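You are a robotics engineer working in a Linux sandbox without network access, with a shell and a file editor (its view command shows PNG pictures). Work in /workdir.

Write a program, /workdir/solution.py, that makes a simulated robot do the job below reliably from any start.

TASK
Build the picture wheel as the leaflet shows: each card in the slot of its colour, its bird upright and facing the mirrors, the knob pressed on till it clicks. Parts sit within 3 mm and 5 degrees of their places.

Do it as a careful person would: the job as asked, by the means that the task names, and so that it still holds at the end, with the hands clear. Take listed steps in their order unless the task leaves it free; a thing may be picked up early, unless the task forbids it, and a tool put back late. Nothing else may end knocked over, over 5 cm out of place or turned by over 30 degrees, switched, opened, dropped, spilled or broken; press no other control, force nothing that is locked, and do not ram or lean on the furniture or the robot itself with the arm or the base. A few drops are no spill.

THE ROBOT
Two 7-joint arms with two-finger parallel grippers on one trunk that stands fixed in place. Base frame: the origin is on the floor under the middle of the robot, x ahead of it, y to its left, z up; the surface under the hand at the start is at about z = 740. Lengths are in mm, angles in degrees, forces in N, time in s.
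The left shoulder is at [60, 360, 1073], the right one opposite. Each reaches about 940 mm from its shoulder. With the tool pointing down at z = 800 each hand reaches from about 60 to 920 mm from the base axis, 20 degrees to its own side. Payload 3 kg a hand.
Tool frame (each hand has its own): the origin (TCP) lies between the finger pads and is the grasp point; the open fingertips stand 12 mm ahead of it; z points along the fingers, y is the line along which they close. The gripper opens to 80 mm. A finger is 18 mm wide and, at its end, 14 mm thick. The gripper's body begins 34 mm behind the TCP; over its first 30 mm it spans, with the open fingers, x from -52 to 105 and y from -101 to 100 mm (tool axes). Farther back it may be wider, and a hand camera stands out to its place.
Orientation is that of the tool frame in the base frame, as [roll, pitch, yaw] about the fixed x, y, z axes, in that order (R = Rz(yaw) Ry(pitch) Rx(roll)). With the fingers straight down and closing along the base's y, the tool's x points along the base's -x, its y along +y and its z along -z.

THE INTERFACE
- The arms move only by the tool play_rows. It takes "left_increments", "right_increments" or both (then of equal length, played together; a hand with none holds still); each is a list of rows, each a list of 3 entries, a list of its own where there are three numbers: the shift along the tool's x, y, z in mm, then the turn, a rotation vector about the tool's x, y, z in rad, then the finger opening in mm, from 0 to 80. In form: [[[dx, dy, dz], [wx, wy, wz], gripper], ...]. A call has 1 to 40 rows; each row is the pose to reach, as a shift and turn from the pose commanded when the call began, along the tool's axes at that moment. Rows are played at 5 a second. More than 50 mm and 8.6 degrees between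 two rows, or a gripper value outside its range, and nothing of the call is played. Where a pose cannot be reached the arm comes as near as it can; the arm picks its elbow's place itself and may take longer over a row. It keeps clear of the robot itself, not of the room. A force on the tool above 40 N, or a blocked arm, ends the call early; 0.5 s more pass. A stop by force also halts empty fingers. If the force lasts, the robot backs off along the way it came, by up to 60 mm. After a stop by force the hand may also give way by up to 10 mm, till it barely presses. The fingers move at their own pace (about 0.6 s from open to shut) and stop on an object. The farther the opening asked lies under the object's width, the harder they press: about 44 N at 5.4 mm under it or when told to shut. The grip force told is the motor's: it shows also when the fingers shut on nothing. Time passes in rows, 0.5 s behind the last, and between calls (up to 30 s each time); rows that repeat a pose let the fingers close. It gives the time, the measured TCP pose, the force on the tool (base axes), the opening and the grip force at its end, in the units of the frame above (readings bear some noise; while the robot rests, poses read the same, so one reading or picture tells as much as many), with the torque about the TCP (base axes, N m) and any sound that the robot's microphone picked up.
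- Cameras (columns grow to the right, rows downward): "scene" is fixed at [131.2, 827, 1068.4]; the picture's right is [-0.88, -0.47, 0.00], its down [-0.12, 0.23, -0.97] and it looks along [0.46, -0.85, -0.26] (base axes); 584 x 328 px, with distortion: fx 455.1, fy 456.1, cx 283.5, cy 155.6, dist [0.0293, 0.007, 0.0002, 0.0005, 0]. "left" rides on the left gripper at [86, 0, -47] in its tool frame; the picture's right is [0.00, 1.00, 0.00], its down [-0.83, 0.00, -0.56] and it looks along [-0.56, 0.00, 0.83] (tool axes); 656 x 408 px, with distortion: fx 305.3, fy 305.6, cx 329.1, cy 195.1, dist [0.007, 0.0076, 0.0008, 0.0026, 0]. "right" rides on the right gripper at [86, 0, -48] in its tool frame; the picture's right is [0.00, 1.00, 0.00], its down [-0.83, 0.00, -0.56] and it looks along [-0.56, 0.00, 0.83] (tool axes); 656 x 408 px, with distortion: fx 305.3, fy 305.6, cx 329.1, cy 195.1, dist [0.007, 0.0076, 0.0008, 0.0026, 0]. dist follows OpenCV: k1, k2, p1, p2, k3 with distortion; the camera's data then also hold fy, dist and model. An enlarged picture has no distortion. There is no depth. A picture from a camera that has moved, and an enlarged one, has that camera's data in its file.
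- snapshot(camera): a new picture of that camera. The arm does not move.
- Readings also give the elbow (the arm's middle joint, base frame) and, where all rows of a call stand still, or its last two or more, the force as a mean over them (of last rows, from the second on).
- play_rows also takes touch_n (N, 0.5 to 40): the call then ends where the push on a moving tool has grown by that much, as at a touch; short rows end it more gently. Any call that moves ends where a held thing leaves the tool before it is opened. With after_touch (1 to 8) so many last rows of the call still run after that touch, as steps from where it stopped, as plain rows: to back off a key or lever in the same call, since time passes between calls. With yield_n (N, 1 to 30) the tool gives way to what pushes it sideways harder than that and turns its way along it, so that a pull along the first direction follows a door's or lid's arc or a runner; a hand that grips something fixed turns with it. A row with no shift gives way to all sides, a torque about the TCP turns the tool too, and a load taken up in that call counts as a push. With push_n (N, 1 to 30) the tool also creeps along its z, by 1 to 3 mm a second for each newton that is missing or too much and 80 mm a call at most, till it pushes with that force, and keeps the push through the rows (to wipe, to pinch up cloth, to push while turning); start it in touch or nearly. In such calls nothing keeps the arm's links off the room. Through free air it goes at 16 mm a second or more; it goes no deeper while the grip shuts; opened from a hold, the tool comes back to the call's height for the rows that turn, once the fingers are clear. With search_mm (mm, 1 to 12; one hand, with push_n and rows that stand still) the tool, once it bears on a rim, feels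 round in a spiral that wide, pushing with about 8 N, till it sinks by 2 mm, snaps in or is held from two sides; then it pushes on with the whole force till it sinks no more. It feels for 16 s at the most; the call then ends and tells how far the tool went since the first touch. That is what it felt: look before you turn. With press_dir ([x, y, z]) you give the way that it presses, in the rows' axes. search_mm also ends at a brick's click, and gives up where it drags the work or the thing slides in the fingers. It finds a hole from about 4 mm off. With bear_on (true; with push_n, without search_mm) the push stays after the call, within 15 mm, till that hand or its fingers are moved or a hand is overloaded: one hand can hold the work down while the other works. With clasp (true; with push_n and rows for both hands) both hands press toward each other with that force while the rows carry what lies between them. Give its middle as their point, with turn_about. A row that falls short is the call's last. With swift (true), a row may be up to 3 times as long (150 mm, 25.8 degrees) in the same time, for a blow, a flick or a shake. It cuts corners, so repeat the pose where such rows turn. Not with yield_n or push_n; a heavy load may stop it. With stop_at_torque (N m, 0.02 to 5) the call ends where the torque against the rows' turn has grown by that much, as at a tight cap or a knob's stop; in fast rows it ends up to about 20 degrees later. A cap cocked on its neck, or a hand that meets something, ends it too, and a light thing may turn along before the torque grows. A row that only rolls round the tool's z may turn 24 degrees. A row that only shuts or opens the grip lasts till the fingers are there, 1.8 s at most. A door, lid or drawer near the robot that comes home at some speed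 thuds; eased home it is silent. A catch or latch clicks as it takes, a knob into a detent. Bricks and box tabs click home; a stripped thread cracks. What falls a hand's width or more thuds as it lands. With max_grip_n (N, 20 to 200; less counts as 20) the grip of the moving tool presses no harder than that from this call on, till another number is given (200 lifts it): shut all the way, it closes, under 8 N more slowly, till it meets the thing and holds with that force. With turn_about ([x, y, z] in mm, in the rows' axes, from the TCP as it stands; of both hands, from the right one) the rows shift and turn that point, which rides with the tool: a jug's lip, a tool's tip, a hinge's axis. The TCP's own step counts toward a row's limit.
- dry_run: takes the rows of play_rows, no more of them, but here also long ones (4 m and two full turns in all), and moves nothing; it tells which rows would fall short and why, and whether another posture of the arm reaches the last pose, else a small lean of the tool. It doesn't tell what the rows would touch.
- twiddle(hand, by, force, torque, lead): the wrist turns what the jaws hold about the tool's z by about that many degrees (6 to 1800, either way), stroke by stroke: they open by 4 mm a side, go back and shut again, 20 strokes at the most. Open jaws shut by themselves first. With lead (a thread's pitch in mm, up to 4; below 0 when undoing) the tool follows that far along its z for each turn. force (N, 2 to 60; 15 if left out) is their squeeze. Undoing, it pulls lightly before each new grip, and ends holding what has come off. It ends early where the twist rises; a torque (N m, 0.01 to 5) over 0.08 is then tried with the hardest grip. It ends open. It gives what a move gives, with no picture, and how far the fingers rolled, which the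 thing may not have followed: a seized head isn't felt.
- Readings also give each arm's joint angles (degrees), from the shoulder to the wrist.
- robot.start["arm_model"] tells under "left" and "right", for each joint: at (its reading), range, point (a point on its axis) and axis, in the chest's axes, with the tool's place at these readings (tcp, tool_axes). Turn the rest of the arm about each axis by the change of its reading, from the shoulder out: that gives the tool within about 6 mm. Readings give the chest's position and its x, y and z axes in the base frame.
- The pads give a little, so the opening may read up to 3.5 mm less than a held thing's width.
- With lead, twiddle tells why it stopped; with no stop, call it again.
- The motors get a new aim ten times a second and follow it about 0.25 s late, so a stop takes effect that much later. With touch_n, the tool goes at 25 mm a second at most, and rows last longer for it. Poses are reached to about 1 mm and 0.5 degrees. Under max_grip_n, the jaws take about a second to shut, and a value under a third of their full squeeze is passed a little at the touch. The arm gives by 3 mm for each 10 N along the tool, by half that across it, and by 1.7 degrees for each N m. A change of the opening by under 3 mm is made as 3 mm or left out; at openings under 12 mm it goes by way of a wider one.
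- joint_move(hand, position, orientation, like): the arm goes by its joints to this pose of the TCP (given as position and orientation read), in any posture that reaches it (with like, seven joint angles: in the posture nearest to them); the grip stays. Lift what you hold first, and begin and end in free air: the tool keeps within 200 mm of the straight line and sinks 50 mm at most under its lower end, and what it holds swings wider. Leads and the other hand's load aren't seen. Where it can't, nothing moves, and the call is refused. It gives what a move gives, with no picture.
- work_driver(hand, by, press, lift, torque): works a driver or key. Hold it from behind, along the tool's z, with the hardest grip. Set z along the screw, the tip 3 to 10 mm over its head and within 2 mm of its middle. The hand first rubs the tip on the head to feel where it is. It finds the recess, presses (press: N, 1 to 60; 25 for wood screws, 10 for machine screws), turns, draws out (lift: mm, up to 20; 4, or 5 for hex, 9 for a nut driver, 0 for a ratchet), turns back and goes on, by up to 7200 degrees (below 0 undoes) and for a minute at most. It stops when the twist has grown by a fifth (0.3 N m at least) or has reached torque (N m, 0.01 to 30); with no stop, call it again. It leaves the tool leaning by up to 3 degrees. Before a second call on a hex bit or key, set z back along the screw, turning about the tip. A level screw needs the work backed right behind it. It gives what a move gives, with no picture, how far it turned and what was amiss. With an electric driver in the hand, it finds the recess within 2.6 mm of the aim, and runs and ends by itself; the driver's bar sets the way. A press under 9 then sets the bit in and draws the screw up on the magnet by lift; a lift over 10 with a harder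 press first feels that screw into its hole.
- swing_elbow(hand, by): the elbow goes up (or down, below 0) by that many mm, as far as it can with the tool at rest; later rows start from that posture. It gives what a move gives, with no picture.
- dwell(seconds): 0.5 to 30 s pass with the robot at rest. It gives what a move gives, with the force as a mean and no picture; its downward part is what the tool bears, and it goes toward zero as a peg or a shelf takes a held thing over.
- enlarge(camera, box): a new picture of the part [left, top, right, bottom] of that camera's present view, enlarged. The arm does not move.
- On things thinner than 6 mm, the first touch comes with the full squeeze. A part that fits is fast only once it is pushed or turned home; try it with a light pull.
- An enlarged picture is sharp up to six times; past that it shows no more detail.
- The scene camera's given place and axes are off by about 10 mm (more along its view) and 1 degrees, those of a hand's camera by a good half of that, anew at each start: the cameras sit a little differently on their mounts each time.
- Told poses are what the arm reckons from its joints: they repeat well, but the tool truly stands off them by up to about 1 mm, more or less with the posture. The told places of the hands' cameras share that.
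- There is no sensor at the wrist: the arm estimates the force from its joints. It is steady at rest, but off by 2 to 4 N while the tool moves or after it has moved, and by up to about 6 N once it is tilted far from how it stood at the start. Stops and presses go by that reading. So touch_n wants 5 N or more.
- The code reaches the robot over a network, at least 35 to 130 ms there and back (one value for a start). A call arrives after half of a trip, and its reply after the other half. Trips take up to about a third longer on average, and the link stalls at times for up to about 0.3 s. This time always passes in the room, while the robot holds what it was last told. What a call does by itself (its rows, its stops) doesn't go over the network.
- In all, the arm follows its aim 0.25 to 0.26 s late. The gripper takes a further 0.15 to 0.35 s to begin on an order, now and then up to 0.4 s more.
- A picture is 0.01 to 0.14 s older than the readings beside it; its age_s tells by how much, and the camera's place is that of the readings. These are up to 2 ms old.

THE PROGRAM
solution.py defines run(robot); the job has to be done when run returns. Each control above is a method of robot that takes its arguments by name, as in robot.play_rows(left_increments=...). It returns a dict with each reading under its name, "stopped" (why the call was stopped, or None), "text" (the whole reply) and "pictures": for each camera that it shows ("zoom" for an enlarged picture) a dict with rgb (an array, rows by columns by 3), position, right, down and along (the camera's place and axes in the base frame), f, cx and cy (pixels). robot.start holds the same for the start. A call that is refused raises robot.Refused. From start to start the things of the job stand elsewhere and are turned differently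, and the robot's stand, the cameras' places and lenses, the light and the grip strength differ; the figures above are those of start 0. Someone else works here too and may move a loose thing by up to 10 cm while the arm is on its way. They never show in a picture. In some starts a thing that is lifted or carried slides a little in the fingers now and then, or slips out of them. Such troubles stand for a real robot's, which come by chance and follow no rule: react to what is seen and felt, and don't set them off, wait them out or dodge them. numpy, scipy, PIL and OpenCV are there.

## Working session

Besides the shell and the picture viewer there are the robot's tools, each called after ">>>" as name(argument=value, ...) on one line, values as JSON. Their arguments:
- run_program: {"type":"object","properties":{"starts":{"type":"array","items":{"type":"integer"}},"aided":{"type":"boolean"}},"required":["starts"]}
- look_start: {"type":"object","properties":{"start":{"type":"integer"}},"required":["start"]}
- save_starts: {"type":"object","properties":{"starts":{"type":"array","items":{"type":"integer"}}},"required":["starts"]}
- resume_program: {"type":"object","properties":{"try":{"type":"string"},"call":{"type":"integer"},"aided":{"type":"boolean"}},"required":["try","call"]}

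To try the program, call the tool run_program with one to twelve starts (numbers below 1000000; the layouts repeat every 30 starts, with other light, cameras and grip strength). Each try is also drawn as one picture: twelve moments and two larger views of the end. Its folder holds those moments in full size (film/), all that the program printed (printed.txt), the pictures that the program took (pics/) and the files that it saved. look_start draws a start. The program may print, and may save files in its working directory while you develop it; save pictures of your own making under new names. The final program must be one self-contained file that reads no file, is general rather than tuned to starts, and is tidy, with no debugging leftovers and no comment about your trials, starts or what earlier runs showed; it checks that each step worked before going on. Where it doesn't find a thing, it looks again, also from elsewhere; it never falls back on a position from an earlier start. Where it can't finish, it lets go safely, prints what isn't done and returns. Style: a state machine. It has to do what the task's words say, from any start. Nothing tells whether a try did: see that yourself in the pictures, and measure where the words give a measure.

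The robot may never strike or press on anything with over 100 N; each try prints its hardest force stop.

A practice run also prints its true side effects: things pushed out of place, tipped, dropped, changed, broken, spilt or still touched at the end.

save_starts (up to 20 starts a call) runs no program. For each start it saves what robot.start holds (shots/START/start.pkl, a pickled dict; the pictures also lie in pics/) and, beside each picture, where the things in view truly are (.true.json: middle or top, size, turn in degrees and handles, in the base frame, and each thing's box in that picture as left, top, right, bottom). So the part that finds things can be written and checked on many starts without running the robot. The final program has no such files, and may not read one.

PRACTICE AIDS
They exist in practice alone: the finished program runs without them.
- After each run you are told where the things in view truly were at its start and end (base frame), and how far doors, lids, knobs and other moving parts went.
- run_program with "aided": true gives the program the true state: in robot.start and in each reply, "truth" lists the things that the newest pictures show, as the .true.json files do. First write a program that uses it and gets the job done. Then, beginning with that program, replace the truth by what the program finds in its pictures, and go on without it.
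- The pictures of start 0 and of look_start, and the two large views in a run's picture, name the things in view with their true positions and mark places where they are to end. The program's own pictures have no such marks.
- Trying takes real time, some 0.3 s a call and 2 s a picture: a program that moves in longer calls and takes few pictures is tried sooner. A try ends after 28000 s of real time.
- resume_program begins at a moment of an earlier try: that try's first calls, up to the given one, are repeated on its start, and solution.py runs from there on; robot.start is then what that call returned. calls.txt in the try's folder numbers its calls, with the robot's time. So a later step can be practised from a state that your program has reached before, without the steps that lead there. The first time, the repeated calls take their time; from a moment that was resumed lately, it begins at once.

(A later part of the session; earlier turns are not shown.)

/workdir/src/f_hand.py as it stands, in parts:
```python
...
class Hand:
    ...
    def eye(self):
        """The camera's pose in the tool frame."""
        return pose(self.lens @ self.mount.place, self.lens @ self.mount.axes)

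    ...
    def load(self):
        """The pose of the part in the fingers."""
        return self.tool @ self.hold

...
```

```bash
cd /workdir && sed -n 330,803p src/h_job.py
```

```text
    def take(self, hand, hold, standoff):
        """Has a last look at the part, and shuts the fingers on it so that it lies in them at hold."""
        name, scene, partner = self.name, self.scene, self.partner(hand)
        width, hand.opening = span(name, hold)
        self.travel(hand, scene.at[name] @ inverse(hold) @ pose(-Z * standoff))
        view = hand.look(middle_of(name, scene.at[name]), EXTENT[name] + 6, [partner.body()])
        if name == "knob":
            slack = (1, 1, 1, 0, 0, 0) if partner.part else (2, 2, 1.5, 0, 0, 0)
        elif partner.part or angle(scene.at[name][:3, 2], Z) > 20:
            slack = (1, 1, 1, 0.5, 0.5, 0.5)
        else:
            slack = (2, 0.2, 0.2, 0.2, 0.5, 0.5) if name in COLOURS else (2, 2, 0.5, 0.5, 0.5, 0.5)
        part = fit([view], [Body(scene.shapes(name), scene.at[name], slack)], 4, scene.bodies(but=name))
        least = GOOD * (0.5 if name in COLOURS else 0.8)
        if part.quality < least or gap(part.pose, scene.at[name]) > (4 if partner.part else 3):
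            part.pose = scene.at[name]
            # A part that is found in the same place once more is only hard to see from this close.
            if self.missed is None or gap(self.missed, part.pose) > 1.5:
                self.missed = part.pose
                raise Trouble(f"the {name} is not where it was")
        tool = part.pose @ inverse(hold)
        hand.settle(tool @ pose(-Z * (APPROACH - 10)), within=0.7)
        if hand.lower(tool, step=3) > 2.5:
            self.blocked.append(tool)
            raise Trouble(f"the fingers met something on their way to the {name}")
        hand.grip(0, 20 if by_edges(name, hold) else GRIPS[name][1])
        if not max(1.0, width - 5) < hand.width < width + 2.5:
            raise Trouble(f"the fingers did not close on the {name}")
        hand.part, hand.hold, hand.hold_width, self.missed = name, hold, hand.width, None
        del scene.at[name]

    def grasp(self):
        """Takes the part, with the free hand if that does much better, and lifts it."""
        name, scene, nadir = self.name, self.scene, None
        at = scene.at[name]
        if name in ("bearing", "knob"):
            nadir = self.view_of(self.hand, at[:3, 3], 45, (75, 120, 10, 170), 240, -30)
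        cost, tool = self.best_grasp(self.hand, nadir)
        if cost > UNFIT:
            rival = self.best_grasp(self.other, nadir)
            if rival[0] < cost - 10:
                self.hand, self.other, tool = self.other, self.hand, rival[1]
        if tool is None:
            if name in COLOURS:  # there may be room once the other cards have left their holders
                self.order.remove(name)
                self.order.insert(-1, name)
            raise Trouble(f"there is no way to take the {name}")
        if name in COLOURS:
            self.in_doubt = self.tries[name] > 0 or angle(at[:3, 2], Z) > 12
            if not self.in_doubt:
                scene.holders[name] = at
        self.take(self.hand, inverse(tool) @ at, APPROACH)
        self.hand.move(shifted(self.hand.tool, Z * 25), step=8)
        return self.consider

    # ------------------------------------------------------------ states: a part in the hand

    def refit_load(self, views, wheel=None):
        """Measures how the part lies in the fingers, and the wheel with it; tells how far either moved."""
        name, hand, scene = self.name, self.hand, self.scene
        slack = (4, 4, 4, 0, 0, 0) if name == "knob" else (3, 3, 4, 3, 3, 1.5)
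        if name in COLOURS:
            slack = (np.array([(4, 0.7, 4), (0.7, 8, 0.7)]) @ np.abs(hand.hold[:3, :3])).ravel()
        among, parts = scene.bodies(but="foot") if wheel is not None else scene.bodies(), []
        for slide in (0, 7, 14):
            parts.append(Body(MODELS[name], shifted(hand.load, slide * hand.tool[:3, 2]), slack))
            for reach in (6, 4):
                fit(views, parts[-1:] + [wheel] * (wheel is not None), reach, among,
                    loose=[0.1] + [1.0] * (len(views) - 1), rounds=5)
            if parts[-1].quality > 0.7:
                break
        part = max(parts, key=lambda body: body.quality)
        if part.quality < GOOD:
            raise Trouble(f"the {name} does not lie in the fingers as it should")
        moved = gap(part.pose, hand.load)
        hand.hold = inverse(hand.tool) @ part.pose
        if wheel is not None:
            self.wheel_lost = wheel.quality < GOOD
            if self.wheel_lost:
                raise Trouble("the wheel is not where it was")
            moved = max(moved, gap(wheel.pose, scene.at["foot"]))
            scene.at["foot"] = wheel.pose
        return moved

    def consider(self):
        """Goes on to put the part on, if it is known to lie in the fingers the right way round."""
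        if self.name == "knob":
            return self.inspect_knob
        if by_edges(self.name, self.hand.hold) and self.best_meeting() is None:
            self.tries[self.name] += 1
            return self.set_down if self.tries[self.name] < MOST_TRIES else self.give_up
        if self.name in COLOURS and self.in_doubt:
            return self.inspect_card
        return self.aim if self.onward(self.hand, self.hand.hold) < UNFIT else self.hand_over

    def show(self, yaw, pitch):
        """Holds the part out beside the wheel, and looks at it with both cameras."""
        hand, radius = self.hand, EXTENT[self.name] + 5
        x, y, z = carry(self.scene.at["foot"], Z * 200)
        self.travel(hand, pose((np.clip(x, 460, 600), y + 150 * hand.side, z), tool_axes(-yaw * hand.side, pitch)))
        point = middle_of(self.name, hand.load)
        return [hand.look(point, radius), self.watch(point, radius)]

    def inspect_card(self):
        """Finds which way round a card lies in the fingers, from a view of its picture."""
        hand = self.hand
        for yaw, pitch in ((90, 65),) if by_edges(self.name, hand.hold) else ((20, 0), (160, 0)):
            views = self.show(yaw, pitch)
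            ways = [Body(MODELS[self.name], hand.load @ flip, FALLEN) for flip in CARD_FLIPS]
            card = self.scene.recognise(views, self.name, ways, 14)
            slant = min(angle(card.pose[:3, 0], view.place - middle_of(self.name, card.pose)) for view in views)
            if card.quality > GOOD and slant < 76:
                hand.hold, self.in_doubt = inverse(hand.tool) @ card.pose, False
                self.refit_load(views)
                return self.consider
        raise Trouble(f"the picture of the {self.name} card does not show")

    def inspect_knob(self):
        """Finds the hole of the knob in the fingers; unless it can face down, the other hand takes over."""
        hand = self.hand
        if self.hole_seen and lean(hand.hold) > 2 * MOST_LEAN:
            return self.hand_over
        self.hole_seen = False
        for pitch in (65, 0):
            views = self.show(90, pitch)
            self.refit_load(views)
            if any(self.note_hole(view, hand.load[:3, 3]) for view in views[::-1]):
                hand.hold = inverse(hand.tool) @ self.scene.at.pop("knob")
                return self.aim if lean(hand.hold) < MOST_LEAN else self.hand_over
        return self.hand_over

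    def takeovers(self):
        """Poses of the free hand on the part, in the frame of the hand that has it, each with its cost."""
        hold, steps = self.hand.hold, range(-60, 61, 10)
        if self.name != "knob":
            yield from ((hold @ grip, self.onward(self.other, inverse(grip))) for grip in grips(self.name)
                        if not by_edges(self.name, inverse(grip)))
            return
        for about_y, about_x, spin in itertools.product(steps, steps, (90, -90)):
            axes = turn(Y, about_y) @ turn(X, 180 + about_x) @ turn(Z, spin)
            off = angle(axes[:, 2], -hold[:3, 2])
            cost = self.hole_seen * (off / 2 if off < MOST_LEAN - 4 else 35 - off / 10)
            yield pose(hold[:3, 3], axes) @ pose(-Z * GRIPS["knob"][0]), cost + np.hypot(about_y, about_x) / 15

    def best_meeting(self):
        """Where the giving tool goes, and the other one in its frame, for both to hold the part; or None."""
        giver, taker = self.hand, self.other
        tips, palm = cloud(fingers(giver.width), pose()), cloud(PALM, pose())
        best, least = None, np.inf
        for grasp, cost in sorted(self.takeovers(), key=lambda each: each[1]):
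            if cost >= least:
                break
            jaws = fingers(round(span(self.name, inverse(grasp) @ giver.hold)[1]))
            on_way = [grasp @ pose(-Z * back) for back in (0, 12, 25)]
            if any(min(clearance(jaws, at, tips) + 5, clearance(jaws + PALM, at, palm), clearance(PALM, at, tips)) < 6
                   for at in on_way):
                continue
            level = align(Z - grasp[:3, 2], Y * taker.side)
            for spin in range(0, 360, 15):
                axes = turn(Y, spin) @ level
                tool = pose(MEETING + Z * self.scene.table - axes @ giver.hold[:3, 3], axes)
                total = cost
                for hand, at in ((giver, tool), (taker, tool @ grasp)):
                    total += hand.strain(at) + max(0, abs(hand.roll(at) - 47 * hand.side) - 70) / 4
                    total += max(0, angle(at[:3, 2], -Z) - 70) / 10
                if total < least:
                    best, least = (tool, grasp), total
        return best

    def hand_over(self):
        """Passes the part to the other hand, in which it lies another way round."""
        name, giver, taker = self.name, self.hand, self.other
        self.tries[name] += 1
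        if self.tries[name] >= MOST_TRIES:
            return self.give_up
        meeting = self.best_meeting()
        if meeting is None:
            return self.set_down
        tool, grasp = meeting
        hold = inverse(grasp) @ giver.hold
        self.travel(giver, tool)
        self.refit_load([giver.look(middle_of(name, giver.load), EXTENT[name] + 6)])
        self.scene.at[name] = giver.load
        try:
            self.take(taker, hold, 2 * APPROACH)
        except Trouble:
            self.scene.at.pop(name)
            taker.let_go()
            raise
        self.hand, self.other = taker, giver
        giver.let_go()
        giver.move(giver.tool @ pose(-Z * 95))
        return self.consider

    def free_spot(self, radius):
        """A place on the bare table with nothing round it."""
        hand, scene = self.hand, self.scene
        point = scene.at["foot"][:3, 3] + Y * hand.side * 230
        view = self.overlook(hand, point)
        bare, _, places = from_above(view, stain("table", view.rgb), scene.table, 3.0)
        space = 3.0 * cv2.distanceTransform((cv2.blur(bare, (3, 3)) > 0.7).astype(np.uint8), cv2.DIST_L2, 5)
        score = np.minimum(space, radius) - 0.03 * np.linalg.norm(places - point, axis=-1)
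        score -= np.maximum(0, 200 - hand.side * (places[..., 1] - scene.at["foot"][1, 3]))
        score -= np.maximum(0, np.abs(places[..., 0] - 540) - 170)
        return places[np.unravel_index(np.argmax(score), score.shape)]

    def set_down(self):
        """Puts the part on the bare table."""
        name, hand, scene = self.name, self.hand, self.scene
        spot = self.free_spot(EXTENT[name] + 50)
        axes = tool_axes(-70 * hand.side)
        if name != "knob":
            ways = (axes @ hand.hold[:3, :3]).T
            axes = align(max([*ways, *-ways], key=Z.dot), Z) @ axes
        tool = pose(spot - axes @ hand.hold[:3, 3], axes)
        tool = shifted(tool, Z * (scene.table - lowest(hand.shapes(), tool)))
        self.travel(hand, shifted(tool, Z * 15))
        hand.lower(shifted(tool, -Z * 1.0), touch=6, step=2.5)
        scene.at[name] = hand.load
        hand.let_go()
        return self.locate

    # ------------------------------------------------------------ states: putting a part on

    def mounting_pose(self, hand, hold):
        """The pose of a tool that holds the part at its seat."""
        name, seat = self.name, self.scene.seat(self.name)
        if name == "platter":
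            seat = pose(seat[:3, 3], turn(Z, self.first_slot()))
        turns = (0,) if name in COLOURS + ("platter",) else range(0, 360, 45)
        tools = [seat @ pose(axes=turn(Z, by)) @ inverse(hold) for by in turns]
        return min(tools, key=lambda tool: 0.05 * abs(wrap(yaw_of(tool))) + 9 * hand.strain(shifted(tool, Z * 60)))

    def entry(self):
        """How far above its seat the part begins to go on."""
        return SLOT_DEPTH if self.name in COLOURS else TIP_HEIGHT + UNDERSIDE.get(self.name, 0) - SEAT[self.name]

    def aim(self):
        """Holds the part over its place, and measures both together with the two cameras."""
        name, hand, scene = self.name, self.hand, self.scene
        for _ in range(3):
            self.travel(hand, self.raised(hand, shifted(self.mounting_pose(hand, hand.hold), Z * (self.entry() + 8))))
            middle = middle_of(name, hand.load)
            if name in COLOURS:
                point, radius = (middle + scene.seat(name)[:3, 3]) / 2 + Z * 10, 80
            else:
                height, radius = (95, 100) if name == "platter" else (120, 70)
                point = carry(scene.at["foot"], Z * height)
            own = hand.look(middle if name == "platter" else point, radius if name in COLOURS else EXTENT[name] + 25)
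            views = [own, self.watch(point, radius)]
            if name == "platter":
                views.append(self.watch(point, radius, 140 if scene.at["foot"][0, 3] < 520 else 45))
            if self.refit_load(views, scene.wheel(1.2)) < 4:
                return self.insert
        raise Trouble(f"the {name} does not keep still over its place")

    def insert(self):
        """Lowers the part onto its seat, feeling for the way in if it meets a rim, and lets go."""
        name, hand, scene = self.name, self.hand, self.scene
        seated = self.mounting_pose(hand, hand.hold)
        hover = shifted(seated, Z * (self.entry() + 3))
        floor = carry(scene.at["foot"], Z * (TIP_HEIGHT - 29))[2]
        goal = shifted(seated, Z * (-0.7 if name in COLOURS else max(0.0, floor - seated[2, 3])))
        self.on_wheel = True
        self.rechecked.clear()
        if gap(hand.tool, hover) > 15 and hand.lower(shifted(hover, Z * 5), step=5) > 3:
            raise Trouble(f"something is in the way of the {name}")
        hand.settle(hover)
        hand.clicked = self.other.clicked = False
        allowed = 4.5 if name == "knob" else 3.5
        short = hand.lower(goal, step=2 if name in COLOURS else 3)
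        if short > allowed and (name not in COLOURS or self.tries[name] > 0):
            hand.feel_in(9)
        if hand.tool[2, 3] - goal[2, 3] > allowed:
            hand.move(shifted(hover, Z * 8), step=3)
            raise Trouble(f"the {name} did not go in")
        hand.let_go()
        return self.press if name == "knob" and not hand.clicked else self.check

    def press(self):
        """Presses the knob home with the tips of the shut fingers."""
        hand = self.hand
        top = pose(carry(self.scene.seat("knob"), Z * 24), tool_axes(yaw_of(hand.tool)))
        self.travel(hand, shifted(top, Z * 25))
        hand.grip(1, 20)
        hand.settle(shifted(top, Z * 8), within=0.7)
        hand.lower(top, step=2)
        for force in (14, 22, 30):
            if not hand.clicked:
                hand.stay(10, push_n=force)
        if not hand.clicked:
            hand.move(shifted(hand.tool, -Z * 12), step=1, touch_n=7)
        hand.move(shifted(top, Z * 25), step=8)
        return self.check

    def push_down(self):
        """Pushes bearing or platter home where it has caught on the spindle, from aslant, a finger on each side."""
        name, hand, scene = self.name, self.hand, self.scene
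        top = carry(scene.seat(name), Z * MODELS[name][0].points[:, 2].max())
        high_side = -25 * scene.at[name][:3, 2] * (1, 1, 0)
        homes = [pose(top + high_side, tool_axes(yaw, -53)) @ pose((8.3, 0, -13.6)) for yaw in range(0, 360, 15)]
        points = scene.obstacles(but=name)

        def awkwardness(at):
            back = at @ pose(-Z * 60)
            tightness = max(0, 15 - clearance(PALM, at, points)) + max(0, 30 - self.room(hand, [back], partner=False))
            return hand.strain(at) + hand.strain(back) + abs(hand.roll(at)) / 50 + tightness

        home = min(homes, key=awkwardness)
        above = shifted(home, Z * (gap(scene.at[name], scene.seat(name)) + 7))
        hand.opening = 15.0
        self.travel(hand, above @ pose(-Z * APPROACH))
        hand.settle(above @ pose(-Z * (APPROACH - 10)), within=0.7)
        if hand.lower(above) < 3:
            hand.lower(shifted(home, -Z * 3), touch=20, step=2)
        hand.move(hand.tool @ pose((0, 0, -45)), step=10)
        return self.check

    def check(self):
        """Measures with both cameras whether the part sits in its place."""
        name, hand, scene = self.name, self.hand, self.scene
        point = middle_of(name, scene.seat(name))
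        yaw = -hand.side * bearing_of(-scene.seat(name)[:3, 0])
        yaws = (0, 50, 130)
        if name in COLOURS:
            yaws = sorted((yaw + 45, yaw - 45, yaw + 135, yaw - 135), key=lambda each: abs(wrap(each - 70)) > 100)
        radius = EXTENT[name] + (25 if name != "platter" else 8)
        views = [self.view_of(hand, point, radius, yaws, 240, 5), self.watch(point, radius)]
        scene.at.pop(name, None)
        part = scene.seated_fit(views, name)
        self.on_wheel = False
        if name == "knob" and part.quality > GOOD and not (hand.clicked or self.other.clicked):
            self.tries[name] += 1
            proud = gap(part.pose, scene.seat(name)) > 1.2
            if self.tries[name] < MOST_TRIES and (proud or self.tries[name] < 3):
                return self.press
        if not scene.is_seated(name, part):
            if part.quality < GOOD:
                raise Trouble(f"the {name} is not on the wheel")
            print(f"{name}: it does not sit right")
            self.tries[name] += 1
            scene.at[name] = part.pose
            if self.tries[name] >= MOST_TRIES:
                return self.give_up
            threaded = name in ("bearing", "platter") and part.place[2] < scene.table + TIP_HEIGHT - 24
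            return self.press if name == "knob" else self.push_down if threaded else self.grasp
        if name == "platter":
            scene.at["foot"] = pose(scene.at["foot"][:3, 3], turn(Z, bearing_of(part.pose[:3, 0])))
        scene.set_built(scene.built + [name])
        return self.next_step

    # ------------------------------------------------------------ states: the wheel as a whole

    def serves(self, azimuth, margin=0):
        """Whether the right hand can put a card into a slot that lies this way from the spindle."""
        slots = [pose(self.scene.at["foot"][:3, 3], turn(Z, azimuth + off)) @ self.scene.on_foot("red")
                 for off in (-margin, margin)]
        tools = [slot @ pose(Z * (GRIPS["red"][0] + up), tool_axes(-90)) for slot in slots for up in (0, 85)]
        return abs(wrap(azimuth + 15)) < 115 - margin and max(map(self.right.strain, tools)) == 0

    def first_slot(self):
        """The way that a slot should lie from the spindle, for the hand to serve it and up to three after it."""
        def run(azimuth):
            return np.cumprod([self.serves(azimuth - 45 * k, 8) for k in range(4)]).sum()
        return max(np.arange(67.5, -125, -7.5), key=run)

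    def twist_drum(self, by, back):
        """Takes the drum by its collar, turns it, and turns it back by a little."""
        top = carry(self.scene.at["foot"], Z * (SEAT["drum"] + 66))
        hand = min((self.right, self.left), key=lambda each: each.strain(pose(top, tool_axes(-80 * each.side))))
        collar = pose(top, tool_axes(-80 * hand.side - by / 2))
        hand.opening = 40.0
        self.travel(hand, shifted(collar, Z * 25))
        hand.settle(shifted(collar, Z * 20), within=0.7)
        if hand.lower(collar) > 2.5:
            raise Trouble("the fingers met something on their way to the drum's collar")
        hand.grip(0, 20)
        start = hand.tool
        hand.move(*[pose(start[:3, 3], turn(Z, each) @ start[:3, :3]) for each in (by / 2, by, by - back)], rest=1)
        hand.let_go()

    def turn_wheel(self):
        """Brings the next slot round to where the hand can serve it and the three after it."""
        scene = self.scene
        self.find(self.right, "foot")
        by = wrap(self.first_slot() - bearing_of(-scene.seat(self.name)[:3, 0]) - 10) + 10
        self.twist_drum(by + 4 * np.sign(by), 4 * np.sign(by))
        scene.at["foot"] = scene.at["foot"] @ pose(axes=turn(Z, by))
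        self.find(self.right, "foot")
        if not self.serves(bearing_of(-scene.seat(self.name)[:3, 0])):
            raise Trouble("the wheel did not come round")
        return self.next_step

    def straighten(self, colour):
        """Sets a card that leans in its slot upright, by a pinch at its top."""
        tools = [self.scene.seat(colour) @ pose(Z * 55, tool_axes(yaw)) for yaw in (90, -90)]
        hand, tool = min(itertools.product((self.right, self.left), tools),
                         key=lambda way: way[0].strain(way[1]) + way[0].side + abs(way[0].roll(way[1])) / 100)
        hand.opening = 22.0
        self.travel(hand, shifted(tool, Z * 20))
        hand.settle(shifted(tool, Z * 14))
        if hand.lower(tool, step=3) > 2.5:
            raise Trouble(f"the fingers met something on their way to the {colour} card")
        hand.grip(0, 20)
        hand.let_go()

    def review(self):
        """Looks over all that is built; what is amiss is put right or done again."""
        scene = self.scene
        point = carry(scene.at["foot"], Z * 75)
        poses = self.vantages(self.right, point, (170, 80, -10, 35, 125), 280, 0)
        views = [self.look_from(self.right, at, point, 95) for at in poses[:3]]
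        views.append(self.watch(point, 85))
        self.wheel_lost = fit(views, [scene.wheel(1.5)], 4, scene.bodies(but="foot"), loose=0.6).quality < GOOD
        if self.wheel_lost:
            self.reviewed.clear()
            raise Trouble("the wheel is not where it was")
        mends = []
        for name in [each for each in scene.built if each not in ("bearing", "platter")]:
            part = scene.seated_fit(views, name)
            skew = wrap(bearing_of(part.pose[:3, 0]) - bearing_of(scene.seat(name)[:3, 0]), 45)
            if not scene.is_seated(name, part) and name not in self.rechecked:
                print(f"{name}: it needs a closer look")
                self.rechecked.add(name)
                scene.set_built([each for each in scene.built if each != name])
                self.on_wheel = True
                self.tries[name] += 1
                self.reviewed.clear()
                return self.next_step if self.tries[name] < MOST_TRIES else self.give_up
            if name in COLOURS and angle(part.pose[:3, 2], Z) > 3:
                mends.append((name, self.straighten, (name,)))
            elif name == "drum" and abs(skew) > 2.6 and "knob" not in scene.built:
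                mends.append((name, self.twist_drum, (-skew, 0)))
        mends = [mend for mend in mends if self.tries[mend[0]] < MOST_TRIES - 2]
        for name, mend, arguments in mends:
            self.tries[name] += 1
            mend(*arguments)
        return self.review if mends else self.next_step

    # ------------------------------------------------------------ states: when it goes wrong, and the end

    def recover(self):
        """Frees the fingers, finds the wheel again if it has moved, and goes on from what is held."""
        hand, scene = self.hand, self.scene
        if not self.calibrated:
            return self.survey
        if not hand.part and hand.opening == 0:
            if self.name not in scene.at and self.name not in scene.built:
                scene.at[self.name] = pose(hand.tool[:3, 3] * (1, 1, 0) + Z * (scene.table + BOARD))
                self.on_wheel = np.linalg.norm((hand.tool - scene.at["foot"])[:2, 3]) < 110
            hand.let_go()
        if self.wheel_lost:
            self.park(hand)
            self.find(self.other, "foot")
            self.wheel_lost = False
        return self.consider if hand.part else self.next_step

    def give_up(self):
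        if self.hand.part:
            self.set_down()
        return self.finish

    def finish(self):
        for hand in (self.right, self.left):
            self.park(hand)
        return self.report

    def report(self):
        undone = [name for name in ORDER if name not in self.scene.built]
        print("Not done: " + ", ".join(undone) if undone else "The picture wheel is built.")


def run(robot):
    Job(robot).run()
```

```bash
cd /workdir && cat src/c_parts.py && cat dev/hooks.py && cat tmp/post.py
```

```text
# Each part's z is its axis. Bearing and knob have their origin in the middle, the others at the foot.
# A card's x points out of its picture, the knob's hole opens toward -z, and the red slot lies at +x.
TIP_HEIGHT, SLOT_RADIUS, DISC, SLOT_DEPTH, CARD_HEIGHT = 119.0, 70.0, 6.0, 9.0, 52.0
SEAT = {"bearing": 35.0, "platter": 40.0, "drum": 46.0, "knob": 121.0}
UNDERSIDE = {"bearing": 5.0, "knob": 11.0}
BOARD = 8.0

TIP = Shape(lathe((3, 109), (3, 118), (2, TIP_HEIGHT), sides=24), "any")
SPINDLE = [Shape(lathe((4, 30), (4, 109), sides=24), "any"), TIP]
SLOTS = [pose(axes=turn(Z, -45 * k)) @ pose((SLOT_RADIUS, 0, DISC), turn(Z, 180)) for k in range(8)]
SLOT_BLOCK = box((-6.8, 6.8), (-23.5, 23.5), (0, SLOT_DEPTH))
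HOLDER = Shape(box((-5.5, 5.5), (-23.5, 23.5), (0, SLOT_DEPTH)))
MODELS = {
    "foot": [Shape(lathe((59.8, 0), (60, 1), (60, 8), (55, 11.8)), "wood"), Shape(lathe((17, 12), (17, 30)))] + SPINDLE,
    "bearing": [Shape(lathe((13.4, -5), (14, -4.4), (14, 4.4), (13.4, 5)), "brass"),
                Shape(ring(5.4, 5, 32), "any", Z), Shape(ring(5.4, -5, 32), "any", -Z)],
    "platter": [Shape(octagon((15, DISC), (15, 28))), Shape(lathe((85, 0), (85, 5), (84, DISC)), "dark")]
               + [Shape(carry(slot, SLOT_BLOCK), "vivid") for slot in SLOTS],
    "drum": [Shape(octagon((33.3, 3.2), (33.3, 46.7))), Shape(octagon((34, 46.7), (34, 50)), "dark"),
             Shape(lathe((12.9, 50), (12.9, 61.3), (12.2, 62)), "brass"),
             Shape(octagon((33.9, 0.05), (33.9, 3.2)), "any"),
             Shape(octagon((16.4, 0)), "dark", -Z)],
    "knob": [Shape(sphere(11.98), "ball")],
}
for _colour in COLOURS:
    MODELS[_colour] = [Shape(box((-1.5, 1.5), (-19.9, 19.9), (0.05, CARD_HEIGHT - 0.05)), _colour, None, False),
                       Shape(box((1.6,), (-17.15, 17.15), (12.9, 49.05)), "not " + _colour, X, False),
                       Shape(box((-1.5, 1.6), (-19.9, 19.9), (CARD_HEIGHT,)), _colour, Z, True),
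                       *(Shape(box((-1.5, 1.6), (y,), (0, CARD_HEIGHT)), _colour, np.sign(y) * Y, True)
                         for y in (-20, 20))]
MIDDLE = {"foot": 59.0, "bearing": 0.0, "platter": 10.0, "drum": 45.0, "knob": 0.0, **dict.fromkeys(COLOURS, 28.0)}
EXTENT = {"foot": 75.0, "bearing": 24.0, "platter": 92.0, "drum": 52.0, "knob": 21.0, **dict.fromkeys(COLOURS, 38.0)}

PALM = [Shape(box((-23, 23), (-102, 102), (-34, -100))), Shape(box((-53, -28), (-22, 22), (-44, -90))),
        Shape(box((66, 106), (-17, 17), (-29, -68))), Shape(box((20, 75), (-10, 10), (-46, -85))),
        Shape(lathe((52, -95), (60, -260), sides=8))]


@functools.lru_cache(maxsize=64)
def fingers(opening):
    inner = opening / 2
    pad = box((-9.5, 9.5), (inner - 0.3, inner + 14), (-9, 12))
    shank = np.vstack([box((-10.5, 10.5), (inner + 6, inner + 16), (-9,)),
                       box((-12, 12), (inner + 6, inner + 32), (-34,))])
    return [Shape(points * (1, side, 1)) for side in (1, -1) for points in (pad, shank)]


# For each part: the height of the grasp point in its frame, and the force of the grip.
GRIPS = {"bearing": (8.5, 30), "platter": (25, 50), "drum": (46, 40), "knob": (7.0, 60),
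         **dict.fromkeys(COLOURS, (47, 30))}
CARD_FLIPS = [pose(Z * CARD_HEIGHT / 2, axes) @ pose(-Z * CARD_HEIGHT / 2)
              for axes in (np.eye(3), turn(X, 180), turn(Y, 180), turn(Z, 180))]


def grips(name):
    """Ways to take a part other than the knob, as poses of the tool in its frame."""
    height = GRIPS[name][0]
    if name in COLOURS:
        for flip in CARD_FLIPS:
            yield flip @ pose(Z * height, tool_axes(-90))
            yield from (flip @ pose(Z * 22, turn(X, 90)) @ pose(Z * 15, tool_axes(yaw)) for yaw in (90, -90))
            for (z, spin), pitch in itertools.product(((18, 0), (18, 180), (26, 90)), (0, 14, -22, -42)):
                tips = pose((2, 0, z), turn(X, spin) @ tool_axes(0, 90 + pitch))
                yield flip @ tips @ pose((-7 * np.sign(pitch), 0, -11.8))
        return
    for end in [pose()] + [pose(Z * 50, turn(X, 180))] * (name == "drum"):
        for yaw, pitch in itertools.product(range(0, 360, 5 if name == "bearing" else 45), (0, 12, -12, 24, -24)):
            yield end @ pose(Z * (height + abs(pitch) / 8 * (name != "drum")), tool_axes(yaw, pitch))
            if name == "drum" and abs(pitch) < 20:
                yield end @ pose(Z * 13, tool_axes(yaw, 90 + pitch)) @ pose(-Z * 8)


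def span(name, hold):
    """The width of a part between the fingers, and the opening with which they go round it."""
    width = float(np.ptp(carry(hold, MODELS[name][0].points)[:, 1]))
    return width, min(80.0, width + 14)


def by_edges(name, hold):
    return name in COLOURS and abs(hold[1, 0]) < 0.7


def lean(hold):
    """How far a tool is from pointing down the axis of what it holds."""
    return angle(hold[:3, 2], -Z)


def middle_of(name, at):
    return carry(at, Z * MIDDLE[name])


def lowest(shapes, at):
    return min(carry(at, shape.points)[:, 2].min() for shape in shapes)


def cloud(shapes, at):
    """Points a few millimetres apart on the edges and faces of solid shapes."""
    parts = []
    for shape in shapes:
        if shape.planes is not None:
            if shape.cloud is None:
                corners = shape.points[ConvexHull(shape.points).simplices]
                steps = int(np.clip(np.ptp(shape.points, axis=0).max() / 4, 2, 60))
                mixes = np.array([(i, j, steps - i - j) for i in range(steps + 1) for j in range(steps + 1 - i)])
                points = np.vstack([shape.points, (mixes / steps @ corners).reshape(-1, 3)])
                cell = max(3.0, np.ptp(shape.points, axis=0).max() / 35)
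                shape.cloud = points[np.unique(np.round(points / cell), axis=0, return_index=True)[1]]
            parts.append(shape.cloud)
    return carry(at, np.vstack(parts))


def clearance(shapes, at, points):
    """Roughly how far these solids, at a pose, stay from a cloud of points."""
    local = carry(inverse(at), points)
    least = 50.0
    for shape in shapes:
        near = local[np.all((local > shape.points.min(axis=0) - 50) & (local < shape.points.max(axis=0) + 50), axis=1)]
        if len(near) and shape.planes is not None:
            least = min(least, (near @ shape.planes[:, :3].T + shape.planes[:, 3]).max(axis=1).min())
    return least



# ================= dev hooks (not part of the final program)
import pickle as _pk, time as _time, traceback as _tb
np.set_printoptions(precision=1, suppress=True, linewidth=200)
_TN = {'foot': 'walnut wheel foot', 'bearing': 'brass bearing', 'platter': 'slotted platter', 'drum': 'mirror drum', 'knob': 'ball knob'}
_LOG, _TRUTH, _OUT = [], {}, []
def _say(*a):
    _OUT.append(' '.join(str(x) for x in a))
    if globals().get('_LIVE'): print(_OUT[-1])
class _Rec:
    def __init__(s, r): s.r, s.start, s.Refused, s.clock = r, r.start, r.Refused, 0; _LOG.append(('start', {}, r.start))
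    def __getattr__(s, m):
        def call(**kw):
            try: rep = getattr(s.r, m)(**kw)
            except s.Refused as e:
                _LOG.append((m, kw, str(e))); _say('  REFUSED', e); raise
            lite = dict(rep)
            if 'pictures' in rep: lite['pictures'] = {k: {a: b for a, b in p.items() if a != 'rgb'} for k, p in rep['pictures'].items()}
            _LOG.append((m, kw, lite)); s.clock = rep.get('clock', s.clock)
            for t in rep.get('truth') or []: _TRUTH[t['name']] = (t, len(_LOG) - 1)
            if m != 'enlarge':
                extra = [l for l in rep['text'].split('\n') if not l.startswith(('left_', 'right_', 'chest', 'clock', 'stops so far')) and 'joints allow' not in l and l.strip()]
                if extra:
                    h = 'left' if 'left_increments' in kw else 'right'
                    _say('  #%d' % (len(_LOG) - 1), h, rep.get(h + '_position'), 'F', rep.get(h + '_wrist_force'), 'w', rep.get(h + '_grip_width'), ' | '.join(extra)[:200])
            return rep
        return call
def _vs(name, at):
    t, n = _TRUTH.get(_TN.get(name, name + ' bird card'), (None, 0))
    if t is None or n < len(_LOG) - 3: return ''
    mid = {'foot': 59.5, 'bearing': 0, 'platter': 14, 'drum': 31, 'knob': 0}.get(name, 26)
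    per = {'platter': 360, 'drum': 45}.get(name, 360); off = {'platter': 90, 'drum': 0}.get(name, -90)
    yaw = '' if name in ('foot', 'bearing', 'knob') else 'dyaw %.1f' % wrap(bearing_of(at[:3, 0]) - t['yaw'] - off, per)
    return 'ERR %s tilt %.0f/%s %s' % (carry(at, Z * mid) - t['centre'], angle(at[:3, 2], Z), t['tilt'], yaw)
def _wrap(cls, m, after):
    f = getattr(cls, m)
    def g(s, *a, **k):
        r = f(s, *a, **k); after(s, r, *a, **k); return r
    setattr(cls, m, g)
_wrap(Job, 'measure', lambda s, r, hand, name, rough: _say('  measure', name, r, s.scene.at[name][:3, 3] if r else rough[:3, 3], _vs(name, s.scene.at[name]) if r else '', 'q %.2f' % _LASTFIT[0][0].quality))
def _rel(s):
    a, b = _TRUTH.get(_TN.get(s.name, s.name + ' bird card')), _TRUTH.get(_TN['foot'])
    if not a or not b: return ''
    mid = {'bearing': 0, 'platter': 14, 'drum': 31, 'knob': 0}.get(s.name, 26)
    return 'REL %s' % (carry(s.hand.load, Z * mid) - a[0]['centre'] - carry(s.scene.at['foot'], Z * 59.5) + b[0]['centre'])
_wrap(Job, 'refit_load', lambda s, r, *a, **k: _say('  load moved %.1f' % r, 'hold', s.hand.hold[:3, 3], 'lean %.1f' % angle(s.hand.hold[:3, 2], -Z), _rel(s), 'q', [round(float(b.quality), 2) for b in _LASTFIT[0]]))
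_wrap(Scene, 'seated_fit', lambda s, r, views, name: _say('  at seat', name, 'q %.2f' % r.quality, 'off', (inverse(s.seat(name)) @ r.pose)[:3, 3], 'lean %.1f' % angle(r.pose[:3, 2], Z), 'yaw %.1f' % wrap(bearing_of(r.pose[:3, 0]) - bearing_of(s.seat(name)[:3, 0]), 45), _vs(name, r.pose)))
_wrap(Job, 'calibrate', lambda s, r, hand: _say('  calibrated', hand.name, hand.eye[:3, 3], s.scene.at['foot'][:3, 3], _vs('foot', s.scene.at['foot']), 'q %.2f' % _LASTFIT[0][0].quality))
_wrap(Job, 'best_grasp', lambda s, r, h, n: r[1] is not None and _say('  grasp at', h.name, r[1][:3, 3], 'yaw %.0f' % wrap(yaw_of(r[1])), 'lean %.0f' % angle(r[1][:3, 2], -Z), 'cost %.0f' % r[0]))
_wrap(Job, 'best_meeting', lambda s, r: r and _say('  meeting: giver yaw %.0f lean %.0f, taker yaw %.0f lean %.0f' % (yaw_of(r[0]), angle(r[0][:3, 2], -Z), yaw_of(r[0] @ r[1]), angle((r[0] @ r[1])[:3, 2], -Z)), 'alpha %.0f -> %.0f' % (angle(s.hand.hold[:3, 2], -Z), angle(r[1][:3, 2], -s.hand.hold[:3, 2]))))
_wrap(Job, 'take', lambda s, r, hand, *a: _say('  took', hand.name, hand.width, hand.read('wrist_force'), hand.read('joint angles')))
_wrap(Job, 'straighten', lambda s, r, c: _say('  straightened', c))
_wrap(Job, 'twist_drum', lambda s, r, by, back: _say('  twisted drum %.1f' % by))
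_wrap(Hand, 'lower', lambda s, r, *a, **k: _say('  lower left %.1f' % r, 'F', s.read('wrist_force')))
_wrap(Hand, 'raise_elbow', lambda s, r, at: _say('  elbow', s.name, _LOG[-2][2].get(s.name + '_joint angles'), '->', s.read('joint angles')))
_wrap(Hand, 'stay', lambda s, r, n, **k: 'push_n' in k and _say('  pushed', s.read('position'), s.read('wrist_force'), s.clicked))
_LASTFIT = [None]; _FITS = []
_fit = fit
def fit(views, bodies, *a, **k):
    r = _fit(views, bodies, *a, **k); _LASTFIT[0] = bodies
    if globals().get('_LIVE') and not __import__('os').environ.get('NOFITS'): _FITS.append((len(_LOG) - 1 - _SKEW[0], views, [Body(b.shapes, b.pose) for b in bodies], [b.quality for b in bodies], list(k.get('among', a[1] if len(a) > 1 else ())), [v.error.copy() for v in views]))
    return r
_fh = find_hole
def find_hole(view, centre):
    w, sc = _fh(view, centre); _say('  hole', w * 10, 'alpha %.0f score %.2f' % (angle(w, -Z), sc), _TRUTH.get('ball knob', ({},))[0].get('tilt')); return w, sc
_SNAPS = []; _DEFAULTS = dict(missed=None, rechecked=set(), blocked=[], in_doubt=False, order=list(ORDER))
import copy as _copy
def _snap(j):
    plain = lambda o, skip: {k: v for k, v in vars(o).items() if k not in skip}
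    lf = j.scene.leaflet
    return _copy.deepcopy(dict(job=plain(j, ('state', 'left', 'right', 'hand', 'other', 'scene', 'views')), hand=j.hand.name, scene=plain(j.scene, ('leaflet', 'wheel_shapes')),
        leaflet=None if lf is None else (lf.shapes[0].points, lf.pose), hands={h.name: (plain(h, ('robot', 'readings', 'mount')), vars(h.mount)) for h in (j.left, j.right)}))
def _restore(robot, d):
    j = Job.__new__(Job); readings = [robot.start]
    if not globals().get('_RESUMED_READING') is None and 'left_position' not in robot.start: readings = [_RESUMED_READING]
    for n, (hv, mv) in d['hands'].items():
        h = Hand.__new__(Hand); vars(h).update(hv); h.robot, h.readings = robot, readings; h.shoulder = np.array([60., 360 * h.side, 1073]); h.clicked = hv.get('clicked', False); h.stuck = hv.get('stuck', False); h.mount = Mount.__new__(Mount); vars(h.mount).update(mv); setattr(j, n, h)
    j.scene = Scene(); vars(j.scene).update(d['scene']); j.scene.set_built(j.scene.built)
    if d['leaflet']: j.scene.leaflet = Body([Shape(d['leaflet'][0])], d['leaflet'][1])
    vars(j).update(globals().get('_DEFAULTS', {})); vars(j).update(d['job']); j.views = []; j.hand = getattr(j, d['hand']); j.other = j.partner(j.hand)
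    return j
def _state(m):
    f = getattr(Job, m)
    def g(s):
        _say('[%s %s] #%d t=%.0f' % (m, s.name, len(_LOG) - 1, s.left.robot.clock))
        _SNAPS.append((len(_LOG) - 1, m, _snap(s)))
        try: return f(s)
        except Trouble as e:
            _say('  TROUBLE', e, '#%d' % (len(_LOG) - 1), 'q', [round(float(b.quality), 2) for b in _LASTFIT[0] or []]); raise
    setattr(Job, m, g)
for _m in 'survey locate grasp inspect_card inspect_knob set_down aim insert check turn_wheel review recover give_up finish press hand_over push_down'.split():
    if hasattr(Job, _m): _state(_m)
_RESUMES = []
def _pick(robot):
    global _RESUME, _RESUMED_READING
    if _RESUMES: _RESUME, _RESUMED_READING, _ = min(_RESUMES, key=lambda e: abs(e[2] - robot.start['clock']))
def run(robot):
    global _JOB
    _pick(robot)
    rec = _Rec(robot); t0 = _time.process_time()
    try:
        if globals().get('_RESUME'):
            _JOB = _restore(rec, _RESUME[2]); _JOB.state = getattr(_JOB, _RESUME[1]); _JOB.run()
        else:
            _JOB = Job(rec); _JOB.run()
    except Exception as e:
        if globals().get('_LIVE'): raise
        _say(_tb.format_exc()); print(_tb.format_exc()[-600:])
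    finally:
        if not globals().get('_LIVE'):
            _pk.dump(_LOG, open('rec.pkl', 'wb')); _pk.dump(_SNAPS, open('snaps.pkl', 'wb')); open('trace.txt', 'w').write('\n'.join(_OUT) + '\n')
            print('calls', len(_LOG), 'clock', rec.clock, 'cpu %.0f' % (_time.process_time() - t0))
import pickle,glob,sys,numpy as np,collections
n=collections.Counter()
for d in sorted(sum([glob.glob(f'/workdir/runs/{n_}_start*') for n_ in sys.argv[1:]],[])):
    L=pickle.load(open(d+'/rec.pkl','rb')); S=pickle.load(open(d+'/snaps.pkl','rb')); prev=L[0][2]; was={'left':0,'right':0}; ref=0
    for i,(m,kw,r) in enumerate(L):
        st=[s[1] for s in S if s[0]<max(i,1)][-1]
        if m=='joint_move':
            n['jm']+=1; h=kw['hand']
            if isinstance(r,str):
                ref+=1
                if ref<2: print(d[-12:],i,st,'REFUSED',h[0],np.round(prev[h+'_position']).astype(int),np.round(prev[h+'_orientation']).astype(int),np.round(prev[h+'_joint angles']).astype(int),'->',np.round(kw['position']).astype(int))
        if not isinstance(r,dict) or 'left_position' not in r or m=='enlarge': continue
        for h in was:
            j=r[h+'_joint angles']; bad=(j[5]<-5 and abs(j[4])>50) or abs(j[4])>135
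            if bad and not was[h]: print(d[-12:],i,st,h[0],np.round(prev[h+'_position']).astype(int),np.round(prev[h+'_orientation']).astype(int),'j56',np.round(prev[h+'_joint angles'][4:6]).astype(int),'=>',np.round(r[h+'_position']).astype(int),np.round(r[h+'_orientation']).astype(int),np.round(j).astype(int))
            was[h]=bad
        prev=r
print(n)
```

```bash
cd /workdir && python tmp/post.py 035 034 | head -30; cat > tmp/jj.py <<'E'
import pickle,sys,numpy as np
L=pickle.load(open('/workdir/runs/%s/rec.pkl'%sys.argv[1],'rb')); h=sys.argv[2]
for i in range(int(sys.argv[3]),min(len(L),int(sys.argv[4]))):
    m,kw,r=L[i]
    if isinstance(r,str): print(i,m,'REF',r[:160], np.round(kw.get('position',[])), np.round(kw.get('like',[]))); continue
    if m=='enlarge': continue
    if m=='play_rows' and h+'_increments' not in kw: continue
    print(i,m,len(kw.get(h+'_increments',[])),np.round(r[h+'_position']).astype(int),np.round(r[h+'_orientation']).astype(int),np.round(r[h+'_joint angles']).astype(int),np.round(r[h+'_elbow']).astype(int),r['stopped'] or '')
E
python tmp/jj.py 035_start166 right 410 440
```

```text
035_start152 357 aim REFUSED r [461 -76 938] [180   0 -90] [-80  -5 116 138   7  40 -59] -> [461 -75 939]
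035_start157 389 aim REFUSED r [ 460 -135  938] [-180    0  -90] [-83   8 112 144 -12  40 -52] -> [ 459 -135  939]
035_start166 163 inspect_card l [470 546 777] [180   0 -70] j56 [21 15] => [513 312 928] [-180   48  143] [ -90   42   76  140 -150   -3   86]
035_start166 169 hand_over REFUSED l [486 214 939] [180   0  90] [-79  32  97 143 -43  50 -40] -> [486 214 939]
035_start166 183 hand_over l [ 470   -5 1006] [141  38  64] j56 [-48 -23] => [ 458   20 1028] [141  38  64] [-58  16  81 148 -63 -21 -18]
035_start166 423 inspect_knob r [ 456 -295  789] [180   0 150] j56 [-10  11] => [485 -86 940] [-180   65  -90] [ -44   58   59  117 -143  -32   55]
Counter({'jm': 274})
411 play_rows 16 [ 383 -201  900] [180  18 130] [-30 -31  73 164  26  28  67] [ -23 -220 1356] 
413 play_rows 4 [ 383 -200  935] [180   0 130] [-20 -28  52 160  33  43  52] [ -16 -263 1376] 
414 joint_move 0 [ 384 -201  935] [180   0 130] [  0 -21  29 162  17  38  64] [  13 -320 1394] 
415 play_rows 22 [ 458 -266  920] [ 180  -30 -105] [  5   1  17 141 -28  61 -34] [ 143 -328 1387] 
417 play_rows 25 [ 455 -293  800] [-180    0  150] [ -1  13   9 155  -8  13  46] [ 209 -350 1364] 
419 play_rows 1 [ 458 -294  789] [180   0 150] [  0  15   7 154 -10  11  47] [ 221 -350 1357] 
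420 play_rows 9 [ 457 -294  764] [180   0 150] [  2  20   4 153 -12   7  49] [ 245 -346 1342] 
421 play_rows 2 [ 457 -294  764] [180   0 150] [  2  20   4 153 -12   7  49] [ 245 -346 1342] 
422 play_rows 4 [ 456 -295  789] [180   0 150] [  0  15   7 154 -10  11  47] [ 220 -349 1357] 
423 play_rows 29 [485 -86 940] [-180   65  -90] [ -44   58   59  117 -143  -32   55] [ 317 -514 1203] 
426 play_rows 10 [483 -86 950] [-179   44  -90] [ -35   40   58  113 -163  -33   89] [ 294 -437 1287] 
427 joint_move REF it found no way there; nothing moved [485. -86. 940.] [ 33.  20.   0. 120.   0.  50. -57.]
428 play_rows 22 [483 -26 925] [-180   25 -134] [  74   28  -51  117 -122  -33  119] [ 175 -192 1329] 
429 play_rows 12 [484 -26 923] [-180   25 -135] [  74   28  -51  117 -122  -32  119] [ 175 -191 1328] 
430 play_rows 5 [484 -26 923] [-180   25 -135] [  74   28  -51  117 -122  -32  119] [ 174 -191 1328] 
431 joint_move REF it found no way there; nothing moved [484. -26. 940.] [ 38.  20.   0. 120.   0.  50.  -7.]
432 play_rows 15 [484 -86 940] [-180   65  -90] [ -45   58   58  118 -142  -32   54] [ 316 -514 1204] 
435 play_rows 10 [483 -86 950] [-180   43  -90] [ -34   40   58  113 -165  -33   92] [ 294 -434 1289] 
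436 joint_move REF it found no way there; nothing moved [484. -86. 940.] [ 33.  20.   0. 120.   0.  50. -57.]
437 play_rows 22 [483 -26 925] [-180   24 -134] [  74   28  -51  116 -123  -33  120] [ 174 -191 1328] 
438 play_rows 12 [483 -26 924] [-179   25 -135] [  75   28  -52  117 -123  -32  120] [ 173 -191 1329] 
439 play_rows 5 [483 -26 924] [-179   25 -134] [  75   28  -51  117 -123  -32  120] [ 173 -191 1329] 
```

```bash
cd /workdir && cat > tmp/jm.py <<'E'
import pickle,glob,sys,numpy as np
from scipy.spatial.transform import Rotation as R
def fk(M,q):
    T=np.eye(4)
    for a,p,ax,x in zip(M['at'],M['point'],M['axis'],q):
        r=R.from_rotvec(np.array(ax)*np.radians(x-a)).as_matrix(); S=np.eye(4); S[:3,:3]=r; S[:3,3]=np.array(p)-r@np.array(p); T=T@S
    t=np.eye(4); t[:3,3]=M['tcp']; t[:3,:3]=np.array(M['tool_axes']).T
    T=T@t; T[2,3]+=1073; return T
def way(M,q0,q1):
    P=np.array([fk(M,q0+(q1-q0)*s)[:3,3] for s in np.linspace(0,1,21)])
    a,b=P[0],P[-1]; d=b-a; t=np.clip((P-a)@d/max(d@d,1e-6),0,1)
    return np.linalg.norm(P-a-t[:,None]*d,axis=1).max(), min(a[2],b[2])-P[:,2].min()
from scipy.optimize import least_squares
def ik(M,T,like):
    def f(q):
        F=fk(M,q); return np.r_[F[:3,3]-T[:3,3],300*R.from_matrix(F[:3,:3].T@T[:3,:3]).as_rotvec(),0.02*(q-like)]
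    return least_squares(f,np.array(like,float)).x
if __name__=='__main__':
  acc=[]
  for d in sorted(sum([glob.glob(f'/workdir/runs/{n_}_start*') for n_ in sys.argv[1:]],[])):
    L=pickle.load(open(d+'/rec.pkl','rb')); prev=L[0][2]
    if 'arm_model' not in prev: continue
    MM=prev['arm_model']; ref=0
    for i,(m,kw,r) in enumerate(L):
        if m=='joint_move':
            h=kw['hand']; q0=np.array(prev[h+'_joint angles'])
            if isinstance(r,str):
                ref+=1
                if ref<3:
                    T=np.eye(4); T[:3,3]=kw['position']; T[:3,:3]=R.from_euler('xyz',kw['orientation'],degrees=True).as_matrix()
                    q1=ik(MM[h],T,np.array(kw['like'])); print(d[-12:],i,'REF',q0.round(),q1.round(),np.round(way(MM[h],q0,q1)))
            else: acc.append((*way(MM[h],q0,np.array(r[h+'_joint angles'])),*q0,*r[h+'_joint angles'],r['clock']-prev['clock']))
        if isinstance(r,dict) and 'left_position' in r and m!='enlarge': prev=r
  acc=np.array(acc); np.set_printoptions(suppress=True,linewidth=200)
  print(len(acc)); print(acc[np.argsort(-acc[:,0])[:6]].round()); print(acc[np.argsort(-acc[:,1])[:6]].round())
E
python tmp/jm.py 032 033 034 035
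```

```text
/032_start69 448 REF [-92.   5. 140. 142.  -5.  42. -38.] [ 48.  -4.  -0. 142.  -0.  41. -42.] [34. 33.]
033_start101 242 REF [-83.  -3. 120. 130.   4.  49.  94.] [ 37.   2.   0. 129.   0.  49.  96.] [19.  0.]
035_start152 357 REF [-80.  -5. 116. 138.   7.  40. -59.] [ 35.   2.  -0. 138.  -0.  40. -55.] [25.  0.]
035_start157 389 REF [-83.   8. 112. 144. -12.  40. -52.] [ 29.  -3.   0. 144.  -0.  39. -61.] [37. 35.]
035_start166 169 REF [-79.  32.  97. 143. -43.  50. -40.] [ 19.  -4.  -0. 146.  -0.  39. -71.] [109.  98.]
035_start166 427 REF [ -35.   40.   58.  113. -163.  -33.   89.] [ 33.   4.  -0. 135.  -0.  41. -57.] [118.   6.]
460
[[ 350.    0. -102.  -37.  136.   99.   30.   57.  -46.   39.   28.    2.   99.   -1.   52.  -27.    5.]
 [ 219.    0.  -72.  -34.  115.  117.   39.   54.   42.   48.   16.   -0.  119.    0.   45.   68.    4.]
 [ 194.  181. -133.   45.  121.  144.  -40.   68.   15.  -17.  -22.   -0.  147.   -0.   55.  -17.    5.]
 [ 179.  170. -140.   37.  127.  145.  -33.   64.    9.  -17.  -22.   -0.  147.   -0.   55.  -17.    5.]
 [ 158.    0.   22.   25.   23.  102.  162.  -33. -164.   30.   12.    9.  122.   -2.   47.    2.    5.]
 [ 151.   58.  -64.   36.   86.  122. -164.  -33.   83.   28.  -12.    3.  135.    1.   58.  -68.    5.]]
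[[ 194.  181. -133.   45.  121.  144.  -40.   68.   15.  -17.  -22.   -0.  147.   -0.   55.  -17.    5.]
 [ 179.  170. -140.   37.  127.  145.  -33.   64.    9.  -17.  -22.   -0.  147.   -0.   55.  -17.    5.]
 [ 107.   93.  115.   44.  -86.  132.   54.   60.   17.   46.    4.  -14.  136.    2.   40.   52.    3.]
 [  93.   89.  -80.   21.  110.  137.  -26.   53.  -47.   25.   -7.    3.  138.    0.   49.  -67.    4.]
 [  72.   69.   80.   27.  -78.  124.   33.   55. -106.   -4.    6.   10.  126.   -2.   48.  -82.    3.]
 [  74.   67.  118.   40.  -72.  118.   46.   58.   43.   57.   14.   -5.  121.    2.   45.   71.    3.]]
```

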